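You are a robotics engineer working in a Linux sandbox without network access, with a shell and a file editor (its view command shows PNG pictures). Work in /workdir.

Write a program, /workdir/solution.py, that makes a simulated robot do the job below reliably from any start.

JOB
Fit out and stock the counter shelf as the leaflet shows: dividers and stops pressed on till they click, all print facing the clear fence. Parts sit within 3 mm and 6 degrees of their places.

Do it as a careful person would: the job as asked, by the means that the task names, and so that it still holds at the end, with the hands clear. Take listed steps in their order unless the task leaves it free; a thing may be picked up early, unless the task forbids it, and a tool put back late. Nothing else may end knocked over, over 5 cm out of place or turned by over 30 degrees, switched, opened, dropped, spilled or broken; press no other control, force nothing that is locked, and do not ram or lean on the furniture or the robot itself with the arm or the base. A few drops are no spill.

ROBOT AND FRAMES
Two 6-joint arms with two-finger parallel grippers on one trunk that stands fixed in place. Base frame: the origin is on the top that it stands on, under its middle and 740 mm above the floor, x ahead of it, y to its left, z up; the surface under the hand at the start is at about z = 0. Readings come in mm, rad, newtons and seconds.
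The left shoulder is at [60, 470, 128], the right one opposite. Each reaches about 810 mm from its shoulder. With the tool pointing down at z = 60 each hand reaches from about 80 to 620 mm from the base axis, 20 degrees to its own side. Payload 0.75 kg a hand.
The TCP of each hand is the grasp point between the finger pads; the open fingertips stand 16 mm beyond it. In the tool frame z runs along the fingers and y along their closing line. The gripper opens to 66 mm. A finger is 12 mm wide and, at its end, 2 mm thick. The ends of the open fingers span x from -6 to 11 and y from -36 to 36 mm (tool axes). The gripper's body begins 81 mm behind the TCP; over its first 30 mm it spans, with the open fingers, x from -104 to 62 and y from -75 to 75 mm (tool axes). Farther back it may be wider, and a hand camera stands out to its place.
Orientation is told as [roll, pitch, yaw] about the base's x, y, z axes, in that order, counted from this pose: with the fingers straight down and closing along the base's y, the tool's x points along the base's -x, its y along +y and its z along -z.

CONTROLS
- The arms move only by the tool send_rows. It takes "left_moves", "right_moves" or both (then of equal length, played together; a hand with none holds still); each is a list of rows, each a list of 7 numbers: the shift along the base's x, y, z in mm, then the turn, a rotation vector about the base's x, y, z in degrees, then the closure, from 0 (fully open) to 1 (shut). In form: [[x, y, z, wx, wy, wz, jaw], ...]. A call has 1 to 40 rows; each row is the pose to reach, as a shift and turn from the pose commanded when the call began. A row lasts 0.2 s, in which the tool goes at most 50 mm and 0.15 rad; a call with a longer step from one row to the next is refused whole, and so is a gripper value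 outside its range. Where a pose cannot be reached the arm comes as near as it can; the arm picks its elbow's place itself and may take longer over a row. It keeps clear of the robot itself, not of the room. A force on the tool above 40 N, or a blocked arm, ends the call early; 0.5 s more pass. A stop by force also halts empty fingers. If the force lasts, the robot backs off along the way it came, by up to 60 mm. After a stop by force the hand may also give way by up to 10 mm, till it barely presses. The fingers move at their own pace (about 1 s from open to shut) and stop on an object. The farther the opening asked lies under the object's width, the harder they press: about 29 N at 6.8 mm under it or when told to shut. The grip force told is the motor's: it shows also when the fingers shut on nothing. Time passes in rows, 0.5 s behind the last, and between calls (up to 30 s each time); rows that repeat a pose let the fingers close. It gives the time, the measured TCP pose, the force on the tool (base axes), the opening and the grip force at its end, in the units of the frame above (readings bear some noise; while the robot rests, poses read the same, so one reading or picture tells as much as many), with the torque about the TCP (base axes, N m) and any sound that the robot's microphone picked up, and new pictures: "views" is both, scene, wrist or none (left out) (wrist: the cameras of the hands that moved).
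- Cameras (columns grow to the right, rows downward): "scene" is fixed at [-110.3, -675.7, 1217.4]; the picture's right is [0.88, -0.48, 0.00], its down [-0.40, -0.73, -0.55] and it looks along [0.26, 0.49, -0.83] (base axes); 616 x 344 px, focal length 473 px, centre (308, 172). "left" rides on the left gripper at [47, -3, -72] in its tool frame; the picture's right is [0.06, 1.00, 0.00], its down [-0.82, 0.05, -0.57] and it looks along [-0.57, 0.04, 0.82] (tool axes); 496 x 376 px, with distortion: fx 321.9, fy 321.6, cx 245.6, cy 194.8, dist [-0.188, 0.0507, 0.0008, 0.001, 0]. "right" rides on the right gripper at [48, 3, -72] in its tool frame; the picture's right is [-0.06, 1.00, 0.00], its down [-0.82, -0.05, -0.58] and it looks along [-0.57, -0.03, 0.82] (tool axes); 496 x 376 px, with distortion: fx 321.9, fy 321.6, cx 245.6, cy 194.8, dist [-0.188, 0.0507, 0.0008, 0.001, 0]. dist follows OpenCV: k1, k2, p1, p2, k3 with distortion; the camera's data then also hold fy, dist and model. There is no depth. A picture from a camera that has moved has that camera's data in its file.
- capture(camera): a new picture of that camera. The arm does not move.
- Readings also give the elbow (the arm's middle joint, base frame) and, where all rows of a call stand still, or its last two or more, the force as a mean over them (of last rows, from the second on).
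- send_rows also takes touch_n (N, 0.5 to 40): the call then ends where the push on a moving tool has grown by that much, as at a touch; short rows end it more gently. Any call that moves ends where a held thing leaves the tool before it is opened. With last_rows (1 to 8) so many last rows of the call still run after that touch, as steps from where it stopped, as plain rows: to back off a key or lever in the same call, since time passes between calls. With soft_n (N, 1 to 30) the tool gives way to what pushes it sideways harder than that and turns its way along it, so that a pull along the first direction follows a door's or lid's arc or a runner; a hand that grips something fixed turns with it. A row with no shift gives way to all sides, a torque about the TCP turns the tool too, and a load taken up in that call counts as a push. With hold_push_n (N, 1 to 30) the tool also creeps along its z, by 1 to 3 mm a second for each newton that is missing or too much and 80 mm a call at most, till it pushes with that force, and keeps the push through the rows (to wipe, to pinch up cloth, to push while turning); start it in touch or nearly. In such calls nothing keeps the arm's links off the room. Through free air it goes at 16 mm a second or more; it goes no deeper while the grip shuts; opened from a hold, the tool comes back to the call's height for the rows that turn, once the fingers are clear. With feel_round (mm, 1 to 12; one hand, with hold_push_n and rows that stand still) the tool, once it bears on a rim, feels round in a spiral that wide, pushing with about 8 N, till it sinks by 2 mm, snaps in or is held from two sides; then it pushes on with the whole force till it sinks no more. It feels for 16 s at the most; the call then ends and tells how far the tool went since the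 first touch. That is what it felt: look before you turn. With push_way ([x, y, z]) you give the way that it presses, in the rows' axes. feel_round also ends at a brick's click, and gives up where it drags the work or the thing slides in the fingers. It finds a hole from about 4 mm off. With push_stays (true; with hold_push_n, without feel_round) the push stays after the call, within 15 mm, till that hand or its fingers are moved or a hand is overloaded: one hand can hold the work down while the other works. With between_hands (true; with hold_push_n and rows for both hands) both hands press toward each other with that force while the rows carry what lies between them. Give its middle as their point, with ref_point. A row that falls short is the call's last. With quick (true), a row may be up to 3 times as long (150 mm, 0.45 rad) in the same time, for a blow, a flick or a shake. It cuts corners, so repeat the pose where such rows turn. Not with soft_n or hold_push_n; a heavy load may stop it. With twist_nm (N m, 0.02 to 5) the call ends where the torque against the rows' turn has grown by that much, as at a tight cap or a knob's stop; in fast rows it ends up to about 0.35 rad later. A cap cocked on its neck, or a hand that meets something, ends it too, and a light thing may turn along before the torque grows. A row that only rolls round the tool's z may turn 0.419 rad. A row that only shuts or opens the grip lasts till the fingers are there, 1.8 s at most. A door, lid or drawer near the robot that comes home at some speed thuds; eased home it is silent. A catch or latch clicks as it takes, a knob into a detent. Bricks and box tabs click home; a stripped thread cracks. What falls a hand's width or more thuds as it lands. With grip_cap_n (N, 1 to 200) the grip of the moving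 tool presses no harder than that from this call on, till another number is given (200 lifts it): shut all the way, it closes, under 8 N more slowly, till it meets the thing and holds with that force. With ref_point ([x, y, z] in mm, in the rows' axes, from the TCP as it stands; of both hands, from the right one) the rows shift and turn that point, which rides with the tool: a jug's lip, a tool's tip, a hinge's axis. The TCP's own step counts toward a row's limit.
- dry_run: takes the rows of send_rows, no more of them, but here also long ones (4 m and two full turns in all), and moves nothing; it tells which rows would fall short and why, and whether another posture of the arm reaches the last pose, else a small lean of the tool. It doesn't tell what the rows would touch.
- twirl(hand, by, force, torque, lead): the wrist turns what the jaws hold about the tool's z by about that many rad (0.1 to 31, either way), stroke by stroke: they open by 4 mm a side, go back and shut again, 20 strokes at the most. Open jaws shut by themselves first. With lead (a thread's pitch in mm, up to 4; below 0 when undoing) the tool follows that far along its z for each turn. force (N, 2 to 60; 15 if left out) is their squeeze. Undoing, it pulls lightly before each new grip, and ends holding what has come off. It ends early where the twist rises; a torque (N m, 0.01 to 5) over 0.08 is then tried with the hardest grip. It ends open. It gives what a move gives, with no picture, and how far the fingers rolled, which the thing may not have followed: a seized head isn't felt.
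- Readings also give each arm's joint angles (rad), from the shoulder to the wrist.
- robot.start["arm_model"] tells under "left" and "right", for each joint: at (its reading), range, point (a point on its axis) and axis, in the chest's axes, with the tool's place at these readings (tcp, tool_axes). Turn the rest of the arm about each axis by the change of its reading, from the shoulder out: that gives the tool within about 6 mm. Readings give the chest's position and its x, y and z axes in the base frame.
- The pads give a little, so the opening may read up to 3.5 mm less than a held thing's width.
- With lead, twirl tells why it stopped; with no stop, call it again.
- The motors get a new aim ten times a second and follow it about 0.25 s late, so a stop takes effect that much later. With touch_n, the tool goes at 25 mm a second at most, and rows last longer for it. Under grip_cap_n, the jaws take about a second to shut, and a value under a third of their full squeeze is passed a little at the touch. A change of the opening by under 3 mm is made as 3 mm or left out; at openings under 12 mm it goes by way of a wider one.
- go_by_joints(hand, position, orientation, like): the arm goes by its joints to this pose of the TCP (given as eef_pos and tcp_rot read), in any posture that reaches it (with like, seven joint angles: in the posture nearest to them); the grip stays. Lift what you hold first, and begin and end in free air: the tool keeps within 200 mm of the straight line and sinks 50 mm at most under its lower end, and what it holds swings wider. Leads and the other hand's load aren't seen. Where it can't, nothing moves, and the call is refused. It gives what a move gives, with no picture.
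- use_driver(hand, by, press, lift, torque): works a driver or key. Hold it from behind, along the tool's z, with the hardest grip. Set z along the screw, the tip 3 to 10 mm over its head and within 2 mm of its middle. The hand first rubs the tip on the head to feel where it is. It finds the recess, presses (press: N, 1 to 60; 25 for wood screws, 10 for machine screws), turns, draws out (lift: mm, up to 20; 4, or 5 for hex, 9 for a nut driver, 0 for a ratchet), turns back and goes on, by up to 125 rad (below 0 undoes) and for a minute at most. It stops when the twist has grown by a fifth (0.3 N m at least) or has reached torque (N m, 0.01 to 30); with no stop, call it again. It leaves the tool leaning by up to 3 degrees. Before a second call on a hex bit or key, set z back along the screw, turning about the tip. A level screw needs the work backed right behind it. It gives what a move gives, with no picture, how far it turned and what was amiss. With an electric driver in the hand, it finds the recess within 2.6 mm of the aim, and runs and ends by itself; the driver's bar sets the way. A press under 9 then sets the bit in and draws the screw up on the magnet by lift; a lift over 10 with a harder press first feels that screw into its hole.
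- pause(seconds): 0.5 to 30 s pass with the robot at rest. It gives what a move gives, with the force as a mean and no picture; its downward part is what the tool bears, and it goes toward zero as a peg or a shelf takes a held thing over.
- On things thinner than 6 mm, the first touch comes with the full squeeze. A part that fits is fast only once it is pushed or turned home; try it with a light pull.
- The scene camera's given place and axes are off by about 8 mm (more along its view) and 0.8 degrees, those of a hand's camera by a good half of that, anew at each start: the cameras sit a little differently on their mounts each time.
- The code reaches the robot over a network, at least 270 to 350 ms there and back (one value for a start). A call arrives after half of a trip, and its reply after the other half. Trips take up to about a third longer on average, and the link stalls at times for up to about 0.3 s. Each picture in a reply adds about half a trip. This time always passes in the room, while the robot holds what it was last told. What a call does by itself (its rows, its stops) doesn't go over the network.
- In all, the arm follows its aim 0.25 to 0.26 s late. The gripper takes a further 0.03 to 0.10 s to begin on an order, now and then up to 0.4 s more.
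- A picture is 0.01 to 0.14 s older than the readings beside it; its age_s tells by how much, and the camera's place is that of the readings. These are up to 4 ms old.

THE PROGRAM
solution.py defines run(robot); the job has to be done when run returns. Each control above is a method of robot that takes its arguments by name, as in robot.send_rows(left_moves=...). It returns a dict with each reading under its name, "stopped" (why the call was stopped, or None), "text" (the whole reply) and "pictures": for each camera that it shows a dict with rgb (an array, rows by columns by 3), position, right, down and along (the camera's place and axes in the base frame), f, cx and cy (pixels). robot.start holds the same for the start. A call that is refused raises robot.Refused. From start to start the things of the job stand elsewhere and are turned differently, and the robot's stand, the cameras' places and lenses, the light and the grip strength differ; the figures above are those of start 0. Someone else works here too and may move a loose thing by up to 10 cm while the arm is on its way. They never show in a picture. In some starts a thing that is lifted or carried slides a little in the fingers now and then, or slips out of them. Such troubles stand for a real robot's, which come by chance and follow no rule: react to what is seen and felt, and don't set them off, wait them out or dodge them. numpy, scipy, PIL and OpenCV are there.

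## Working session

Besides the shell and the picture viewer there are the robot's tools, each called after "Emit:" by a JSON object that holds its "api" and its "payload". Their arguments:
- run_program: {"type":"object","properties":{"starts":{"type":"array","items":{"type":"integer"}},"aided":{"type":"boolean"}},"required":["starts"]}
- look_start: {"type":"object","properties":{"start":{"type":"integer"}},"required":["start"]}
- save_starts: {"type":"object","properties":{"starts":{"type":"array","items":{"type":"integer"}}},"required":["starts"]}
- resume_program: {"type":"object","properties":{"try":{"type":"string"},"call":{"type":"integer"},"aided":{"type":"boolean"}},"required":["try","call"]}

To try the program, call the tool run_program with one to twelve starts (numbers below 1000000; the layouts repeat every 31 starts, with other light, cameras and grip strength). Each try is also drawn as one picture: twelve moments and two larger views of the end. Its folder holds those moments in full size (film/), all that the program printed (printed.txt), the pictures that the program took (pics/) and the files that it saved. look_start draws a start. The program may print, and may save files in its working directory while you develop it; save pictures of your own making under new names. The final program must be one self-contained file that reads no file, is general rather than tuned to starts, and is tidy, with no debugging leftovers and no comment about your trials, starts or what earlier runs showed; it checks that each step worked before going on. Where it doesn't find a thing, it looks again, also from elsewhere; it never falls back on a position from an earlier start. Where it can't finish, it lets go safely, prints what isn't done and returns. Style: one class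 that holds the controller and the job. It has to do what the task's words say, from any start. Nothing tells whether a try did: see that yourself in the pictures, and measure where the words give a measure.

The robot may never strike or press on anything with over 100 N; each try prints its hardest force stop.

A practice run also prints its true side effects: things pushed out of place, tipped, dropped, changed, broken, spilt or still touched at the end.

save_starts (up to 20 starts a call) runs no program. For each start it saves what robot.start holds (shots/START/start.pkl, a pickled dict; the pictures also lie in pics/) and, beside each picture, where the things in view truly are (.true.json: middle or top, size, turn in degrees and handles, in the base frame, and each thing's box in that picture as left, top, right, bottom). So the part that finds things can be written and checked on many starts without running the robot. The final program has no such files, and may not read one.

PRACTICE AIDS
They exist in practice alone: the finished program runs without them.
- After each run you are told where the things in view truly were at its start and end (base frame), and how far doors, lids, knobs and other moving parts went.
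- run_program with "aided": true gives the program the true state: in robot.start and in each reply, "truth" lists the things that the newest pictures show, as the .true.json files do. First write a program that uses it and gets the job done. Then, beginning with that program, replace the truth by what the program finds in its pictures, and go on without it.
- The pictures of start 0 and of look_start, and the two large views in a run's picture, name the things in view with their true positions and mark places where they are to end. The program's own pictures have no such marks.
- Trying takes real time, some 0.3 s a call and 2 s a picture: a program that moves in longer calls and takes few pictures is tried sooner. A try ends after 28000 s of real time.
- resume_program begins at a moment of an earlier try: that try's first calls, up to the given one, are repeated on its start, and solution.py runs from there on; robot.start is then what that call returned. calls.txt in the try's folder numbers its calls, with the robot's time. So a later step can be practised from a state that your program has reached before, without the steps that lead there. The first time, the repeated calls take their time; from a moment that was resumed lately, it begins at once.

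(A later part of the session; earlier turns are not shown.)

```bash
cd /workdir && cat src/a_geom.py src/b_shapes.py
```

```text
"""Fits out and stocks the counter shelf as its leaflet shows.

Lengths are in mm, angles in rad unless they are named degrees; a pose is a 4 x 4 matrix.
"""
import itertools
from types import SimpleNamespace as Record

import cv2
import numpy as np
from scipy.optimize import least_squares
from scipy.spatial.transform import Rotation

HANDS = ('left', 'right')
SIDE = {'left': 1.0, 'right': -1.0}


# ---------------------------------------------------------------- poses

def turn(vector):
    return cv2.Rodrigues(np.asarray(vector, float))[0]


def turn_vector(R):
    return Rotation.from_matrix(R[:3, :3]).as_rotvec()


def pose(R=None, p=(0, 0, 0)):
    T = np.eye(4)
    T[:3, 3] = p
    if R is not None:
        T[:3, :3] = R[:3, :3]
    return T


def shift(x=0.0, y=0.0, z=0.0):
    return pose(None, (x, y, z))


def about(axis, degrees):
    return pose(turn(np.eye(3)['xyz'.index(axis)] * np.radians(degrees)))


def on_table(x, y, degrees):
    return shift(x, y) @ about('z', degrees)


def inverse(T):
    return pose(T[:3, :3].T, -T[:3, :3].T @ T[:3, 3])


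def rigid(T):
    return pose(turn(turn_vector(T)), T[:3, 3])


def apply(T, points):
    return np.asarray(points, float) @ T[:3, :3].T + T[:3, 3]


def from_twist(d):
    return pose(turn(d[3:]), d[:3])


def difference(A, B):
    """Shift and turn, in the base's axes, that lead from pose B to pose A."""
    return np.r_[A[:3, 3] - B[:3, 3], turn_vector(A[:3, :3] @ B[:3, :3].T)]


def moved(T, d):
    return pose(turn(d[3:]) @ T[:3, :3], T[:3, 3] + d[:3])


def heading(T):
    return np.degrees(np.arctan2(T[1, 0], T[0, 0]))


def norm(v):
    return float(np.linalg.norm(v))


def unit(v):
    return v / norm(v)


def require(condition, trouble):
    if not condition:
        raise RuntimeError(trouble)


# ---------------------------------------------------------------- arms

JOINTS = [0, 1, 3, 4, 5, 6]
DOWN = about('y', 180)
DEAD_BAND = np.array([.004, .0105, .0045, .0015, .001, .0045])
STIFFNESS = np.array([90, 320, 280, 45, 98, 40.0])
TRIM = np.array([.015, .008, .012, .03, .03, .03])
POSE_WEIGHTS = np.array([1, 1, 1, 200, 200, 200.0])
FULL_OPENING = 66.0
TIP = np.array([3.7, 0.0, 15.4])
WIDEST_SWING = 1.333
TIGHT_FOLD = 2.4


def make_arm(model, chest):
    axes = np.array(model['axis'])[JOINTS]
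    tool = Rotation.from_matrix(np.array(model['tool_axes']).T).as_matrix()
    limits = np.array(model['range'])[JOINTS] + [.08, -.08]
    limits[0], limits[2, 0], limits[4, 0] = (-1.1, WIDEST_SWING), .55, .15
    return Record(zero=np.array(model['at'])[JOINTS], limits=limits,
                  points=np.array(model['point'])[JOINTS] + chest,
                  axes=axes / np.linalg.norm(axes, axis=1)[:, None],
                  tool=pose(tool, np.array(model['tcp']) + chest))


def forward(arm, q):
    """The tool's pose, its Jacobian and a point on each joint's axis."""
    R, p, axes, points = np.eye(3), np.zeros(3), [], []
    for axis, point, angle in zip(arm.axes, arm.points, q - arm.zero):
        axes.append(R @ axis)
        points.append(R @ point + p)
        R = R @ turn(axis * angle)
        p = points[-1] - R @ point
    T = pose(R, p) @ arm.tool
    axes, points = np.array(axes), np.array(points)
    return T, np.vstack([np.cross(axes, T[:3, 3] - points).T, axes.T]), points


def jacobian_at(arm, q, point):
    """The Jacobian of a point that is given in the tool's frame."""
    T, J, _ = forward(arm, q)
    return np.vstack([J[:3] + np.cross(J[3:].T, T[:3, :3] @ point).T, J[3:]])


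def solve_joints(arm, T, q):
    """Joint angles near q that bring the tool to T, or None."""
    before = np.inf
    for _ in range(40):
        now, J, _ = forward(arm, q)
        error = np.r_[T[:3, 3] - now[:3, 3], cv2.Rodrigues(T[:3, :3] @ now[:3, :3].T)[0][:, 0]] * POSE_WEIGHTS
        if norm(error) < .05:
            return q
        if abs(before - norm(error)) < .01 * norm(error):
            return None
        before, J = norm(error), J * POSE_WEIGHTS[:, None]
        step = np.linalg.solve(J.T @ J + 25 * np.eye(6), J.T @ error)
        q = np.clip(q + step * min(1, .5 / np.abs(step).max()), *arm.limits.T)
    return None


def natural_joints(arm, T):
    """The elbow-up posture with an untwisted forearm that brings the tool to T, or None."""
    wrist = T[:3, 3] - 200 * T[:3, 2] - arm.points[1]
    if not 170 < norm(wrist) < 606 or norm(wrist[:2]) < 140:
        return None
    bend = np.arccos(norm(wrist) / 606)
    q = np.array([np.arctan2(wrist[1], wrist[0]) * arm.axes[0, 2],
                  np.arccos(wrist[2] / norm(wrist)) - bend - .2, 2 * bend + .2, 0, 0, 0])
    q[4] = np.pi - q[1] - q[2]
    roll = forward(arm, q)[0][:3, :3].T @ T[:3, :3]
    q[5] = np.arctan2(roll[1, 0] - roll[0, 1], roll[0, 0] + roll[1, 1]) * (arm.axes[5] @ arm.tool[:3, 2])
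    q = solve_joints(arm, T, np.clip(q, *arm.limits.T))
    return q if q is not None and abs(q[3]) < 1.45 else None


# ---------------------------------------------------------------- solids
# A solid is a box, held as the matrix that maps the cube from -1 to 1 onto it.

def solid(T, low, high):
    low, high = np.array(low, float), np.array(high, float)
    return T @ shift(*(low + high) / 2) @ np.diag([*(high - low) / 2, 1])


def box_parts(solids):
    """Middles, axes and half sizes."""
    solids = np.reshape(solids, (-1, 4, 4))
    half = np.linalg.norm(solids[:, :3, :3], axis=1)
    return solids[:, :3, 3], solids[:, :3, :3] / half[:, None], half


def clearance(these, those, enough=60.0):
    """The least gap between two sets of solids, by separating axes; negative where they overlap."""
    (p, A, a), (q, B, b) = box_parts(these), box_parts(those)
    way = np.abs(np.einsum('ijk,jkl->ijl', p[:, None] - q, B)) - b
    i, j = np.nonzero(way.max(2) - np.linalg.norm(a, axis=1)[:, None] < enough)
    if len(i) == 0:
        return enough
    A, a, b = A[i].transpose(0, 2, 1), a[i, :, None], b[j, None, :]
    R, t = A @ B[j], A @ (q[j] - p[i])[..., None]
    S, one, two = np.abs(R), [1, 2, 0], [2, 0, 1]
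    own = np.abs(t) - a - (S * b).sum(2, keepdims=True)
    other = np.abs((t * R).sum(1, keepdims=True)) - (S * a).sum(1, keepdims=True) - b
    crossed = (np.abs(t[:, two] * R[:, one] - t[:, one] * R[:, two]) - a[:, one] * S[:, two] - a[:, two] * S[:, one]
               - b[..., one] * S[..., two] - b[..., two] * S[..., one] - .01) / np.sqrt(np.maximum(1 - R * R, 1e-6))
    return min(enough, np.max([gaps.max((1, 2)) for gaps in (own, other, crossed)], 0).min())


def lowest(solids):
    solids = np.reshape(solids, (-1, 4, 4))
    return (solids[:, 2, 3] - np.abs(solids[:, 2, :3]).sum(1)).min()


def hidden(eye, points, solids, grow=0.0):
    """Which points the solids hide from the eye."""
    out = np.zeros(len(points), bool)
    for middle, axes, half in zip(*box_parts(solids)):
        origin = (eye - middle) @ axes
        way = (points - eye) @ axes
        way[np.abs(way) < 1e-9] = 1e-9
        a, b = (-half - grow - origin) / way, (half + grow - origin) / way
        enter, leave = np.minimum(a, b).max(1), np.maximum(a, b).min(1)
        out |= (enter < leave) & (enter < 1) & (leave > 0)
    return out


def finger_section(z, opening):
    """Span in x, and inner and outer y, of a finger at the tool's z."""
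    back = min(TIP[2] - z, 68)
    return -2 - .42 * back, 9.2 + .28 * back, opening / 2 + .05 * back, opening / 2 + 2 + .42 * back


GRIPPER_BODY = np.array([solid(np.eye(4), low, high) for low, high in (
    ((-30, -75, -99), (20, 75, -74)), ((-42, -60, -102), (28, 60, -92)), ((18, -13, -94), (63, 13, -66)),
    ((-118, -28, -138), (14, 28, -96)), ((-43, -43, -228), (43, 43, -135)))])


def finger_solids(opening):
    solids, levels = [], (TIP[2], 11, 5, -2, -12, -24, -38, -74)
    for z1, z0 in zip(levels, levels[1:]):
        x0, x1, _, outer = finger_section(z0, opening)
        inner = finger_section(z1, opening)[2]
        solids += [solid(np.eye(4), (x0, inner, z0), (x1, outer, z1)), solid(np.eye(4), (x0, -outer, z0), (x1, -inner, z1))]
    return np.array(solids)


def gripper_solids(opening):
    return np.concatenate([GRIPPER_BODY, finger_solids(opening)])


# ---------------------------------------------------------------- shapes
# A shape holds its boxes and samples of its edges. Each sample is a row: point, tangent, the
# normals of its two faces, the way to its brighter side (zero if unknown) and a weight.

UP = np.array([0, 0, 1.0])
NOWHERE = np.zeros(3)


def edge(a, b, normals, spacing, bright=NOWHERE, weight=1.0):
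    a, b = np.array(a, float), np.array(b, float)
    count = max(1, round(norm(b - a) / spacing))
    return [np.r_[a + (b - a) * (k + .5) / count, (b - a) / norm(b - a), normals[0], normals[1], bright, weight]
            for k in range(count)]


def rectangle(x, y, a, b, z):
    return [(x - a, y - b, z), (x + a, y - b, z), (x + a, y + b, z), (x - a, y + b, z)]


def loft(rings, spacing, weights=1.0, lit=None):
    """Edges of the convex solid through rings of corners; lit is its 'cap' or 'band' if that is bright."""
    rings = np.array(rings, float)
    count, corners = rings.shape[:2]
    weights = np.broadcast_to(weights, count)

    def normal(*face):
        v = np.cross(face, np.roll(face, -1, 0)).sum(0)
        return v / norm(v) * np.sign(v @ (np.mean(face, 0) - rings.mean((0, 1))))

    faces = [[normal(*rings[0])] * corners]
    faces += [[normal(a[k - 1], a[k], b[k], b[k - 1]) for k in range(corners)] for a, b in zip(rings, rings[1:])]
    faces += [[normal(*rings[-1])] * corners]
    rows = []
    for r, k in itertools.product(range(count), range(corners)):
        below, above, bright = faces[r][k], faces[r + 1][k], NOWHERE
        if lit == 'cap' and r == count - 1:
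            bright = -below * (1, 1, 0)
        if lit == 'band' and max(below[2], above[2]) > .7:
            bright = -below if r == 0 else -above
        rows += edge(rings[r, k - 1], rings[r, k], (below, above), spacing, bright, weights[r])
        if r < count - 1:
            beside = faces[r + 1][(k + 1) % corners]
            if above @ beside < .5 and norm(rings[r + 1, k] - rings[r, k]) > 2.7:
                rows += edge(rings[r, k], rings[r + 1, k], (above, beside), spacing, NOWHERE, weights[r])
    return rows


def block(x, y, a, b, z0, z1, spacing, weights=1.0):
    rows = loft([rectangle(x, y, a, b, z0), rectangle(x, y, a, b, z1)], spacing, weights)
    return rows, [((x - a, y - b, z0), (x + a, y + b, z1))]


def strip(a, b, top):
    """A long, low panel. Its short ends alone tell where it is along its length, so they are sampled closely."""
    rows, boxes = block(0, 0, a, b, 0, top, 4)
    return [row for row in rows if abs(row[5]) < .9] + [row for row in block(0, 0, a, b, 0, top, 1.5)[0] if abs(row[5]) > .9], boxes


def slot(y, a, b, z0, z1, inner_a, inner_b, spacing):
    rows, boxes = block(0, y, a, b, z0, z1, spacing, (.5, 1))
    rim = np.array(rectangle(0, y, inner_a, inner_b, z1))
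    for k in range(4):
        rows += edge(rim[k - 1], rim[k], (UP, UP), spacing, np.cross(rim[k] - rim[k - 1], UP))
    return rows, boxes


def peg(x, y, a, b, spacing):
    rings = [rectangle(x, y, a, b, DECK), rectangle(x, y, a, b, PEG_TOP - 2.4),
             rectangle(x, y, a - .9, b - .9, PEG_TOP)]
    return loft(rings, spacing, (.4, .6, 1), 'cap'), [((x - a, y - b, DECK), (x + a, y + b, PEG_TOP - 2.4))]


def blade(a, z0, z1, radius, spacing, lit=None):
    """An upright plate, 3 mm thick, with rounded upper corners."""
    arc = [(a - radius * (1 - np.cos(t)), z1 - radius * (1 - np.sin(t))) for t in np.linspace(0, np.pi / 2, 5)]
    outline = [(-a, z0), (a, z0)] + arc + [(-x, z) for x, z in arc[::-1]]
    rows = loft([[(x, y, z) for x, z in outline] for y in (-1.5, 1.5)], spacing, 1.0, lit)
    return rows, [((-a, -1.5, z0), (a, 1.5, z1 - radius)), ((-a + .6 * radius, -1.5, z0), (a - .6 * radius, 1.5, z1))]


def shape_from(rows, solids):
    corners = np.vstack([apply(box, [(-1, -1, -1), (1, 1, 1)]) for box in solids] or [rows[:, :3]])
    return Record(rows=rows, points=rows[:, :3], tangents=rows[:, 3:6], normals=(rows[:, 6:9], rows[:, 9:12]),
                  bright=rows[:, 12:15], weights=rows[:, 15], solids=np.array(solids), colour=None,
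                  low=corners.min(0), high=corners.max(0), middle=(corners.min(0) + corners.max(0)) / 2)


def make_shape(*pieces):
    return shape_from(np.array([row for piece in pieces for row in piece[0]]),
                      [solid(np.eye(4), *box) for piece in pieces for box in piece[1]])


def joined(shape, part, T):
    """The shape with a part added at this pose."""
    vectors = part.rows[:, 3:15].reshape(-1, 4, 3) @ T[:3, :3].T
    rows = np.c_[apply(T, part.points), vectors.reshape(-1, 12), part.weights / 2]
    return shape_from(np.vstack([shape.rows, rows]), [*shape.solids, *T @ part.solids])


def finger_edges(opening):
    rows, back = [], (-UP, -UP)
    for side in (1, -1):
        far, near = np.array([[-1.9, side * (opening / 2 + .55), TIP[2]], [8.26, side * (opening / 2 + 1.5), TIP[2]]])
        outer, inner = np.array([5, side * 10.95, -25]), np.array([-12.55, side * 3.45, -35])
        rows += edge(near + .08 * outer, near + outer, back, 1.5, (1, 0, 0))
        rows += edge(far + .06 * inner, far + inner, back, 1.5, (0, -side, 0))
        rows += edge(far + (1.5, 0, 0), far + (9.5, 0, 0), back, 1.3, (0, -side, 0))
    return make_shape((rows, []))


# The shelf's frame: x along it, y from the fence back to the header, z up from the table.
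DECK, PEG_TOP = 18.0, 26.0
RAILS = (-133.0, -24.3, 44.3, 133.0)
STUDS, STUD_Y = (-78.6, 10.0, 88.7), .8
FENCE_Y, HEADER_Y, PACK_Y = -64.1, 66.4, -32.5
# The holder's frame: x along it, y from its fence to its header, z up from the table.
HOLDER_FLOOR, HOLDER_SLOTS = 8.0, 24.0
PACK_SIZES = {'green': (90, 45, 68), 'blue': (50, 45, 90), 'red': (70, 45, 75)}
PRINTED, CLICKING, PANELS = (*PACK_SIZES, 'header'), ('stop', 'divider'), ('fence', 'header')

SHAPES = {
    'shelf': make_shape(block(0, 0, 148.2, 78.2, 3, DECK, 5, (.3, 1)),
                        slot(FENCE_Y, 139.7, 6.4, DECK, 28, 136, 2.95, 5),
                        slot(HEADER_Y, 94.4, 6.4, DECK, 38, 90.9, 2.8, 5),
                        *[peg(x, 0, 2.85, 45, 4) for x in RAILS],
                        *[peg(x, STUD_Y, 11.8, 4.15, 3) for x in STUDS]),
    'holder': make_shape(block(0, 0, 144.8, 37.3, 0, HOLDER_FLOOR, 5, (.4, 1)),
                         block(0, -HOLDER_SLOTS, 140.5, 7, HOLDER_FLOOR, 24.4, 5),
                         block(0, HOLDER_SLOTS, 95.5, 7, HOLDER_FLOOR, 24.4, 5)),
    'stop': make_shape(block(0, 0, 16, 8.2, 0, 11, 2), blade(16, 11, 42, 8, 2)),
    'divider': make_shape(block(0, 0, 48.9, 7, 0, 10.8, 3, .7), blade(54, 10.8, 55, 12.2, 3, 'band')),
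    'fence': make_shape(strip(135, 1.9, 34)),
    'header': make_shape(block(0, 0, 90, 2, 0, 135, 4)),
    **{kind: make_shape(block(0, 0, a / 2 - .22, b / 2 - .22, 0, c - .3, 3, (.5, 1)))
       for kind, (a, b, c) in PACK_SIZES.items()},
}
# Other things' edges show through the clear fence and beside it, so its own are told by its colour.
SHAPES['fence'].colour = 'fence'


def solids_of(kind, T):
    return list(T @ SHAPES[kind].solids)


def lying(kind, axis='x', degrees=90):
    """The pose, over the origin, in which a part lies once it has tipped that far; a foot props its blade up."""
    _, foot, top = SHAPES[kind].high
    slant = np.degrees(np.arctan((foot - 1.5) / (top - 11))) * np.sin(np.radians(degrees)) * (kind in CLICKING and axis == 'x')
    T = about(axis, degrees + slant) @ shift(*-SHAPES[kind].middle)
    return shift(z=-lowest(solids_of(kind, T))) @ T


# The poses that look different in which a thing can rest on the table; it stands in the first.
RESTS = {'shelf': [np.eye(4)], 'holder': [np.eye(4)],
         **{kind: [np.eye(4), lying(kind)] for kind in (*CLICKING, *PANELS)},
         **{kind: [np.eye(4), lying(kind), lying(kind, 'y')] for kind in PACK_SIZES}}
```

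```bash
cd /workdir && cat src/c_vision.py src/c_wsearch.py
```

```text
# ---------------------------------------------------------------- pictures

def make_view(picture):
    axes = np.array([picture['right'], picture['down'], picture['along']]).T
    rgb = np.ascontiguousarray(picture['rgb'])
    return Record(rgb=rgb, pose=pose(Rotation.from_matrix(axes).as_matrix(), picture['position']),
                  focal=np.array([picture['f'], picture.get('fy', picture['f'])]),
                  centre=np.array([picture['cx'], picture['cy']]),
                  lens=np.array(picture.get('dist', np.zeros(5)), float),
                  covered=np.zeros(rgb.shape[:2], bool), others=[])


def project(view, points):
    """Pixels of points in the base frame, and their depths."""
    P = (points - view.pose[:3, 3]) @ view.pose[:3, :3]
    depth = np.maximum(P[..., 2], 1.0)
    x, y = P[..., 0] / depth, P[..., 1] / depth
    r = np.minimum(x * x + y * y, 1.8)
    k1, k2, p1, p2, k3 = view.lens
    gain = 1 + r * (k1 + r * (k2 + r * k3))
    bent = np.stack([x * gain + 2 * p1 * x * y + p2 * (r + 2 * x * x),
                     y * gain + p1 * (r + 2 * y * y) + 2 * p2 * x * y], -1)
    return bent * view.focal + view.centre, P[..., 2]


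def in_sight(view, points):
    """Which points fall on a part of the picture that the hand's own fingers leave free."""
    pixels, depth = project(view, points)
    height, width = view.covered.shape
    u, v = np.clip(pixels[..., 0], 0, width - 1).astype(int), np.clip(pixels[..., 1], 0, height - 1).astype(int)
    return (depth > 20) & (u > 2) & (u < width - 4) & (v > 2) & (v < height - 4) & ~view.covered[v, u]


def sample(image, pixels):
    grid = pixels.astype(np.float32).reshape(-1, pixels.shape[-2], 2)
    return cv2.remap(image, grid, None, cv2.INTER_LINEAR).reshape(pixels.shape[:-1] + image.shape[2:])


def finger_cover(view, tool, opening):
    """The pixels that the hand's own fingers fill."""
    wedge = np.zeros(view.covered.shape, np.uint8)
    for side in (1, -1):
        def corners(z, side=side):
            x0, x1, inner, outer = finger_section(z, opening)
            return [(x0, side * (inner + .045 * (TIP[2] - z)), z), (x1 - 1, side * (outer - 1), z),
                    (x1, side * inner, z), (x0, side * outer, z)]
        for z in np.arange(TIP[2], -50, -8):
            pixels, depth = project(view, apply(tool, corners(z) + corners(z - 8)))
            if (depth > 8).all():
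                cv2.fillConvexPoly(wedge, cv2.convexHull(np.round(pixels).astype(np.int32)), 1)
    dark = (cv2.blur(view.rgb, (3, 3)).max(2) < 55).astype(np.uint8)
    dark = cv2.morphologyEx(dark, cv2.MORPH_OPEN, np.ones((15, 15), np.uint8))
    dark[:int(view.centre[1])] = 0
    wedge |= dark & cv2.dilate(wedge, np.ones((61, 61), np.uint8))
    return cv2.dilate(wedge, cv2.getStructuringElement(cv2.MORPH_ELLIPSE, (9, 9))) > 0


def remembered(function):
    """The function of a view, with its results kept for the latest few pictures."""
    kept = {}

    def look_up(view):
        key = id(view.rgb)
        kept[key] = kept.pop(key, None) or (view.rgb, function(view))
        if len(kept) > 6:
            del kept[next(iter(kept))]
        return kept[key][1]

    return look_up


@remembered
def slopes(view):
    """Colour gradients along the columns and rows, relative to the brightness round about."""
    image = cv2.GaussianBlur(view.rgb.astype(np.float32), (0, 0), .5)
    level = 32 * (cv2.GaussianBlur(image.mean(2), (0, 0), 8)[..., None] + 25)
    return cv2.Scharr(image, -1, 1, 0) / level, cv2.Scharr(image, -1, 0, 1) / level


def visible_samples(view, shape, T, blockers):
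    eye, points = apply(inverse(T), view.pose[:3, 3]), apply(T, shape.points)
    way = eye - shape.points
    way /= np.linalg.norm(way, axis=1)[:, None]
    facing = np.maximum(*[(way * n).sum(1) for n in shape.normals]) > .01
    index = np.flatnonzero(facing & (np.abs((way * shape.tangents).sum(1)) < .985) & in_sight(view, points))
    index = index[~hidden(eye, shape.points[index], shape.solids, -.3)]
    return index[~hidden(view.pose[:3, 3], points[index], [*blockers, *view.others], 1.0)]


def find_edges(view, shape, T, index, reach):
    """For each edge sample: its normal in the picture, and the places and strengths of edges along that."""
    points = apply(T, shape.points[index])
    pixels = project(view, points)[0]
    along = project(view, points + .3 * shape.tangents[index] @ T[:3, :3].T)[0] - pixels
    along /= np.linalg.norm(along, axis=1)[:, None] + 1e-9
    across = np.c_[-along[:, 1], along[:, 0]]
    bright, outward = [((project(view, points + .01 * way[index] @ T[:3, :3].T)[0] - pixels) * across).sum(1)
                       for way in (shape.bright, sum(shape.normals))]
    offsets = np.arange(-reach - 1, reach + 1.01, .5)
    line = pixels[:, None] + offsets[None, :, None] * across[:, None]
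    du, dv = [sum(sample(slope, line + s * along[:, None]) for s in (-1.5, 0, 1.5)) / 3 for slope in slopes(view)]
    rise = du * across[:, 0, None, None] + dv * across[:, 1, None, None]
    skew = du * along[:, 0, None, None] + dv * along[:, 1, None, None]
    size = np.sqrt((rise ** 2).mean(2))
    middle = size[:, 1:-1]
    strength = np.maximum(middle - 1.5 * np.sqrt((skew ** 2).mean(2))[:, 1:-1], 0)
    strength *= (middle > size[:, :-2]) & (middle >= size[:, 2:])
    strength *= np.where(rise.sum(2)[:, 1:-1] * bright[:, None] < -1e-9, .03, 1)
    strength *= sample(view.covered.astype(np.float32), line)[:, 1:-1] < .5
    if shape.colour:
        near, far, outside = [coloured(view, shape.colour, line[:, 1:-1] + (across.T * np.sign(outward)).T[:, None] * step)
                              for step in (-1.5, -3, 3)]
        strength *= np.where(near + far > 0, 1 - .7 * outside, .02)
    best, rows = np.argsort(-strength, axis=1)[:, :4], np.arange(len(index))[:, None]
    before, peak, after = size[rows, best], size[rows, best + 1], size[rows, best + 2]
    fine = np.clip(.5 * (before - after) / np.minimum(before - 2 * peak + after, -1e-9), -.5, .5)
    strength = strength[rows, best]
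    strength = strength ** 2 / (strength ** 2 + .012 ** 2) * (strength / (strength[:, :1] + 1e-9)) ** .4
    return across, (pixels * across).sum(1)[:, None] + offsets[best + 1] + .5 * fine, strength


def edge_terms(view, shape, T, edges, frame, width):
    """Normal equations for a move of the shape, in the given frame, onto the edges; and the weight found and sought."""
    index, across, places, strength = edges
    points, axes, weights = apply(T, shape.points[index]), frame[:3, :3], shape.weights[index]
    here = (project(view, points + np.vstack([NOWHERE, .05 * axes.T])[:, None])[0] * across).sum(2)
    slope = (here[1:] - here[0]).T / .05
    J = np.c_[slope, np.cross((points - frame[:3, 3]) @ axes, slope)]
    gaps = places - here[0][:, None]
    likely = strength * np.exp(-.5 * (gaps / width) ** 2)
    mass = likely.sum(1)
    weighted = J.T * (.3 * weights * mass / (mass + .15) / width ** 2)
    found = weights @ (strength * np.exp(-.5 * (gaps / .8) ** 2)).max(1)
    return weighted @ J, weighted @ ((likely * gaps).sum(1) / (mass + 1e-9)), found, weights.sum()


def edges_of(view, shape, T, reach, blockers):
    index = visible_samples(view, shape, T, blockers)
    return (index, *find_edges(view, shape, T, index, reach)) if len(index) > 3 else None


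def widths(reach):
    return np.geomspace(.6 * reach, max(.25 * reach, .5), 4)


def twist_in(frame, T, guess):
    """The move, in the given frame, that leads from the guess to T."""
    change = inverse(frame) @ T @ inverse(guess) @ frame
    return np.r_[change[:3, 3], cv2.Rodrigues(change[:3, :3])[0][:, 0]]


def twisted(frame, twist, T):
    return frame @ from_twist(twist) @ inverse(frame) @ T


def fit_shape(views, shape, guess, frame, spread, reaches=(8, 4, 2), blockers=(), start=None):
    """Lays the shape's edges on those in the views.

    spread tells how far the pose may lie from the guess, as shifts and turns in the given frame.
    The result holds the pose, the share of the visible edges that were found and their count.
    """
    T, prior = guess if start is None else start, np.diag(1 / np.array(spread, float) ** 2)
    result = Record(pose=T, score=0.0, count=0, information=prior)
    for reach in reaches:
        seen = [(view, edges) for view in views if (edges := edges_of(view, shape, T, reach, blockers))]
        if not seen:
            return result
        for width in widths(reach):
            H, g, found, sought = map(sum, zip(*[edge_terms(view, shape, T, edges, frame, width) for view, edges in seen]))
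            T = twisted(frame, np.linalg.solve(H + prior, g - prior @ twist_in(frame, T, guess)), T)
        result = Record(pose=rigid(T), score=found / sought, count=sum(len(edges[0]) for _, edges in seen),
                        information=H + prior)
    return result


def fit_together(own, witnesses, bodies, frame, spread):
    """Refines the bodies (shape, pose, guess, spread, blockers) and the witnesses' poses, which have this spread."""
    movers = [*bodies, *witnesses]
    prior = np.diag(1 / np.ravel([body.spread for body in bodies] + [spread] * len(witnesses)) ** 2)
    blocks = np.eye(len(prior)).reshape(len(movers), 6, -1)
    for view in witnesses:
        view.guess = view.pose
    for reach in (3, 2):
        seen = [(view, body, block - eye, edges)
                for body, block in zip(bodies, blocks) for view, eye in zip([own, *witnesses], [0, *blocks[len(bodies):]])
                if (edges := edges_of(view, body.shape, body.pose, reach, body.blockers))]
        for width in widths(reach):
            H, g = prior.copy(), -prior @ np.ravel([twist_in(frame, mover.pose, mover.guess) for mover in movers])
            for view, body, block, edges in seen:
                terms = edge_terms(view, body.shape, body.pose, edges, frame, width)
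                H, g = H + block.T @ terms[0] @ block, g + block.T @ terms[1]
            for mover, twist in zip(movers, np.linalg.solve(H, g).reshape(-1, 6)):
                mover.pose = rigid(twisted(frame, twist, mover.pose))


def best_fit(views, shape, guess, frame, spread, tries, reaches=(8, 4, 2), blockers=()):
    """The best of several fits that begin at poses scattered round the guess."""
    draws = np.random.default_rng(0).normal(size=(tries, 6)) * spread * .7
    draws[0] = 0
    fits = [fit_shape(views, shape, guess, frame, spread, reaches, blockers, twisted(frame, d, guess)) for d in draws]
    most = max(fit.count for fit in fits) + 1
    return max(fits, key=lambda fit: fit.score * min(1, 1.25 * fit.count / most)
               - norm(twist_in(frame, fit.pose, guess) / spread) ** 2 / (most + 40))


# ---------------------------------------------------------------- colours and plans
# A tint is (red over green, blue over green, lightness), each as a logarithm and relative to the table.

COLOURS = {
    'shelf': ((-.25, .065, -2.2), (.0, .25, .15)),
    'holder': ((.09, -.42, -.9), (.3, -.07, .2)),
    'stop': ((.32, -2.5, -1.4), (1.0, -.2, .3)),
    'green': ((-1.5, -1.3, -1.1), (-.25, -.2, .3)),
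    'blue': ((-.9, .28, -1.5), (-.05, 1.2, .3)),
    'red': ((.42, -.06, -1.6), (2.2, .45, .3)),
    'fence': ((-.3, -.09, -1.0), (-.045, .05, .45)),
    'band': ((-.15, -3.0, -1.4), (.15, -.7, .2)),
    'table': ((-.03, -.035, -.5), (.03, .02, .25)),
    'paper': ((-.02, .0, .06), (.08, .09, .9)),
}
WORK_AREA = (-70, -720), (720, 620)


def log_tints(rgb):
    red, green, blue = np.moveaxis(np.log(rgb.astype(np.float32) + 8), -1, 0)
    return np.stack([red - green, blue - green, (red + green + blue) / 3], -1)


def table_tint(views):
    """The commonest tint of the table's top in these views."""
    cells = plan_cells((100, -500), (500, 500), 0, 15).reshape(-1, 3)
    tints = np.vstack([log_tints(sample(cv2.blur(view.rgb, (5, 5)), project(view, cells)[0]))[in_sight(view, cells)]
                       for view in views])
    tint = np.median(tints, 0)
    for width in (2, 1, 1):
        tint = np.median(tints[(np.abs(tints - tint) < width * np.array([.025, .025, .3])).all(1)], 0)
    return tint


@remembered
def tints(view):
    return log_tints(cv2.GaussianBlur(view.rgb.astype(np.float32), (0, 0), .9)) - view.hand.table


def coloured(view, colour, pixels=None):
    """One where the picture, or each of these pixels of it, has the colour, else zero."""
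    (low, high), found = COLOURS[colour], tints(view) if pixels is None else sample(tints(view), pixels)
    return ((found > low) & (found < high)).all(-1).astype(np.float32)


def bright_lines(view):
    """How far each pixel stands out as part of a thin, pale line."""
    light = cv2.GaussianBlur(log_tints(view.rgb)[..., 2], (0, 0), .7)
    ridge = cv2.morphologyEx(light, cv2.MORPH_TOPHAT, cv2.getStructuringElement(cv2.MORPH_ELLIPSE, (9, 9)))
    pale = (np.abs(tints(view)[..., :2] - (0, .03)) < .06).all(2) & (tints(view)[..., 2] > -.1)
    return cv2.dilate(np.clip(ridge / .12, 0, 1) * pale, np.ones((2, 2))).astype(np.float32)


def plan_cells(low, high, z, size):
    x, y = np.meshgrid(np.arange(low[0], high[0], size), np.arange(low[1], high[1], size))
    return np.stack([x, y, np.full_like(x, z)], -1).astype(float)


def plan_of(views, images, cells):
    """The mean of the images over a level grid of cells, and by how much the views see each cell."""
    total, seen = np.zeros((2, *cells.shape[:2]), np.float32)
    for view, image in zip(views, images):
        distance = np.linalg.norm(cells - view.pose[:3, 3], axis=2)
        weight = in_sight(view, cells) * np.minimum(1, (450 / distance) ** 4)
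        total += weight * sample(image, project(view, cells)[0])
        seen += weight
    return total / (seen + 1e-6), seen


def best_places(plan, cells, template, angles, count):
    """The poses, with their scores, at which a template of rectangles (x0, y0, x1, y1, weight) fits best."""
    size = cells[0, 1, 0] - cells[0, 0, 0]
    reach = int(1.42 * np.abs(np.array(template)[:, :4]).max() / size) + 1
    x, y = np.meshgrid(*[np.arange(-reach, reach + 1) * size] * 2)
    scores, apart = [], np.maximum(1.9 * np.array(template[0][2:4]), 14)
    for angle in np.radians(angles):
        u, v = x * np.cos(angle) + y * np.sin(angle), y * np.cos(angle) - x * np.sin(angle)
        kernel = np.zeros_like(u)
        for x0, y0, x1, y1, weight in template:
            inside = (np.clip(np.minimum(u - x0, x1 - u) / size + .5, 0, 1)
                      * np.clip(np.minimum(v - y0, y1 - v) / size + .5, 0, 1))
            kernel += weight * inside / inside.sum()
        scores.append(cv2.filter2D(plan, -1, kernel, borderType=cv2.BORDER_CONSTANT))
    best, which, places = np.max(scores, 0), np.argmax(scores, 0), []
    for _ in range(count):
        k = np.unravel_index(best.argmax(), best.shape)
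        places.append((float(best[k]), on_table(*cells[k][:2], angles[which[k]])))
        best[(np.abs(apply(inverse(places[-1][1]), cells)[..., :2]) < apart).all(2)] = -1
    return places


def outlined(a, b, rim):
    """A template for a rectangle with half sides a and b that stands out from a rim round it."""
    share = a * b / ((a + rim) * (b + rim) - a * b)
    return [(-a, -b, a, b, 1 + share), (-a - rim, -b - rim, a + rim, b + rim, -1 - share)]


def search_plan(colour, height, cell, template, step, least, poses):
    return Record(colour=colour, height=height, cell=cell, template=template, angles=np.arange(0, 180, step),
                  least=least, poses=poses)


EITHER_WAY = [np.eye(4), about('z', 180)]
SEARCHES = {
    'shelf': search_plan('shelf', DECK, 6, outlined(148, 78, 25), 5, .08, EITHER_WAY),
    'holder': search_plan('holder', 12, 4, outlined(145, 37, 15), 3, .25, EITHER_WAY),
    'divider': search_plan(None, 55, 2, [(-46, -1.5, 46, 1.5, 1.5), (-62, -7, 62, 7, -1.5)], 2, .2, [np.eye(4)]),
    'stop': search_plan('stop', 8, 3, outlined(17, 20, 8), 15, .3,
                        [about('z', degrees) @ lying('stop') for degrees in range(0, 360, 30)]),
    **{kind: search_plan(kind, c, 3, outlined(a / 2, b / 2, 10), 6, .25,
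                         [about('z', degrees) for degrees in (0, 90, 45, -45)])
       for kind, (a, b, c) in PACK_SIZES.items()},
}
RESTING = (8, 8, 1.5, .01, .01, .15)


def likely_places(kind, views, count):
    """Poses on the table where the views' colours suggest a thing of this kind."""
    spec = SEARCHES[kind]
    cells = plan_cells(*WORK_AREA, spec.height, spec.cell)
    plan, seen = plan_of(views, [coloured(v, spec.colour) if spec.colour else bright_lines(v) for v in views], cells)
    places = best_places(plan * (seen > .03), cells, spec.template, spec.angles, count)
    return [(score, place) for score, place in places if score > spec.least]


def view_worth(view, shape, T, blockers):
    """How much of the shape the view shows, and from how near."""
    return len(visible_samples(view, shape, T, blockers)) / norm(view.pose[:3, 3] - T[:3, 3])


def apart(view, others):
    """How far the view lies from the nearest of the others, up to a distance that makes it a new one."""
    return min([norm(view.pose[:3, 3] - other.pose[:3, 3]) for other in others if other] + [200])


def best_views(views, shape, T, blockers, count):
    worth = [view_worth(view, shape, T, blockers) for view in views]
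    return [views[k] for k in np.argsort(worth)[::-1][:count] if worth[k] > .3 * max(worth)]


def search(kind, shape, views, count, blockers):
    """Fits of the things of this kind on the table, the best first."""
    fits = []
    for likeness, place in likely_places(kind, views, count):
        poses = [place @ T for T in SEARCHES[kind].poses]
        near = best_views(views, shape, poses[0], blockers, 4)
        fit = max((fit_shape(near, shape, T, place, RESTING, (7, 4, 2), blockers) for T in poses),
                  key=lambda fit: fit.score)
        fit.likeness = likeness
        if all(norm(fit.pose[:3, 3] - other.pose[:3, 3]) > 15 for other in fits):
            fits.append(fit)
    return sorted(fits, key=lambda fit: -fit.score * fit.likeness)


def face_points(view, kind, T, side, blockers):
    """The points that the view shows of a thing's front (side -1) or back (side 1), where print may lie."""
    a, b, top = SHAPES[kind].high
    low, high = (top - 42, top - 14) if kind == 'header' else (12, top - 12)
    points = apply(T, np.random.default_rng(0).uniform((11 - a, 0, low), (a - 11, 0, high), (60, 3)) + (0, side * b, 0))
    way = view.pose[:3, 3] - points.mean(0)
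    facing = side * T[:3, 1] @ way > .2 * norm(way) and norm(way) < 650
    return points[facing & in_sight(view, points) & ~hidden(view.pose[:3, 3], points, blockers + view.others, 2.0)]


def print_evidence(views, kind, T, blockers):
    """Above zero if the print lies on the front at this pose, below if on the back; near zero if unseen."""
    evidence, (low, high) = 0.0, np.array(COLOURS.get(kind, COLOURS['band']))[:, :2]
    for side in (-1, 1):
        found = [tint for view in views if len(points := face_points(view, kind, T, side, blockers))
                 for tint in sample(tints(view), project(view, points)[0])[:, :2]]
        if len(found) > 15:
            printed = min(1, ((found > low) & (found < high)).all(1).mean() / .55)
            evidence += -side * (printed - .5) * min(len(found), 120) / 60
    return evidence


def upright_evidence(views, kind, T, blockers):
    """Above zero if a pack is the right way up at this pose: both its faces bear their boldest mark low down."""
    a, b, top = SHAPES[kind].high
    evidence = [0.0]
    for view in views:
        eye = view.pose[:3, 3]
        side = np.sign((eye - T[:3, 3]) @ T[:3, 1])
        points = apply(T, list(itertools.product([3 - a, *np.linspace(-9, 9, 13), a - 3], [side * b],
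                                                 np.add.outer([.3 * top, .7 * top], np.linspace(-5, 5, 8)).ravel())))
        if (in_sight(view, points) & ~hidden(eye, points, blockers + view.others)).all():
            light = sample(tints(view), project(view, points)[0])[:, 2].reshape(-1, 2, 8).mean(2)
            low, high = np.abs(light[1:-1].mean(0) - light[[0, -1]].mean(0))
            evidence.append(low - high)
    return max(evidence, key=abs)


def find_leaflets(views):
    """Solids for the leaflets, which lean back from the edge where the table's colour ends."""
    cells = plan_cells((330, -700), (720, 900), 0, 5)
    paper, table = [plan_of(views, [coloured(v, colour) for v in views], cells)[0] for colour in ('paper', 'table')]
    template = [(-210, 5, 210, 70, 1.3), (-210, -35, 210, -5, -.7), (-240, 0, -212, 30, -.1), (212, 0, 240, 30, -.1)]
    places = best_places(paper * (1 - table) - .5 * table, cells, template, np.arange(-120, -59, 2), 2)
    return [solid(place @ about('x', -28), (-218, -3, 0), (218, 90, 303)) for score, place in places if score > .45]


def find_racks(views):
    """Solids for the broad wooden racks in which the tiles of another kit stand."""
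    cells = plan_cells((60, -720), (660, 820), 8, 4)
    wood = plan_of(views, [coloured(view, 'holder') for view in views], cells)[0]
    places = best_places(wood, cells, outlined(100, 55, 15), np.arange(0, 180, 5), 2)
    return [solid(place, (-98, -52, 0), (98, 52, 63)) for score, place in places if score > .48]


def bare_table(views, cells):
    """How surely each cell shows the bare table."""
    return plan_of(views, [coloured(view, 'table') for view in views], cells)[0]
```

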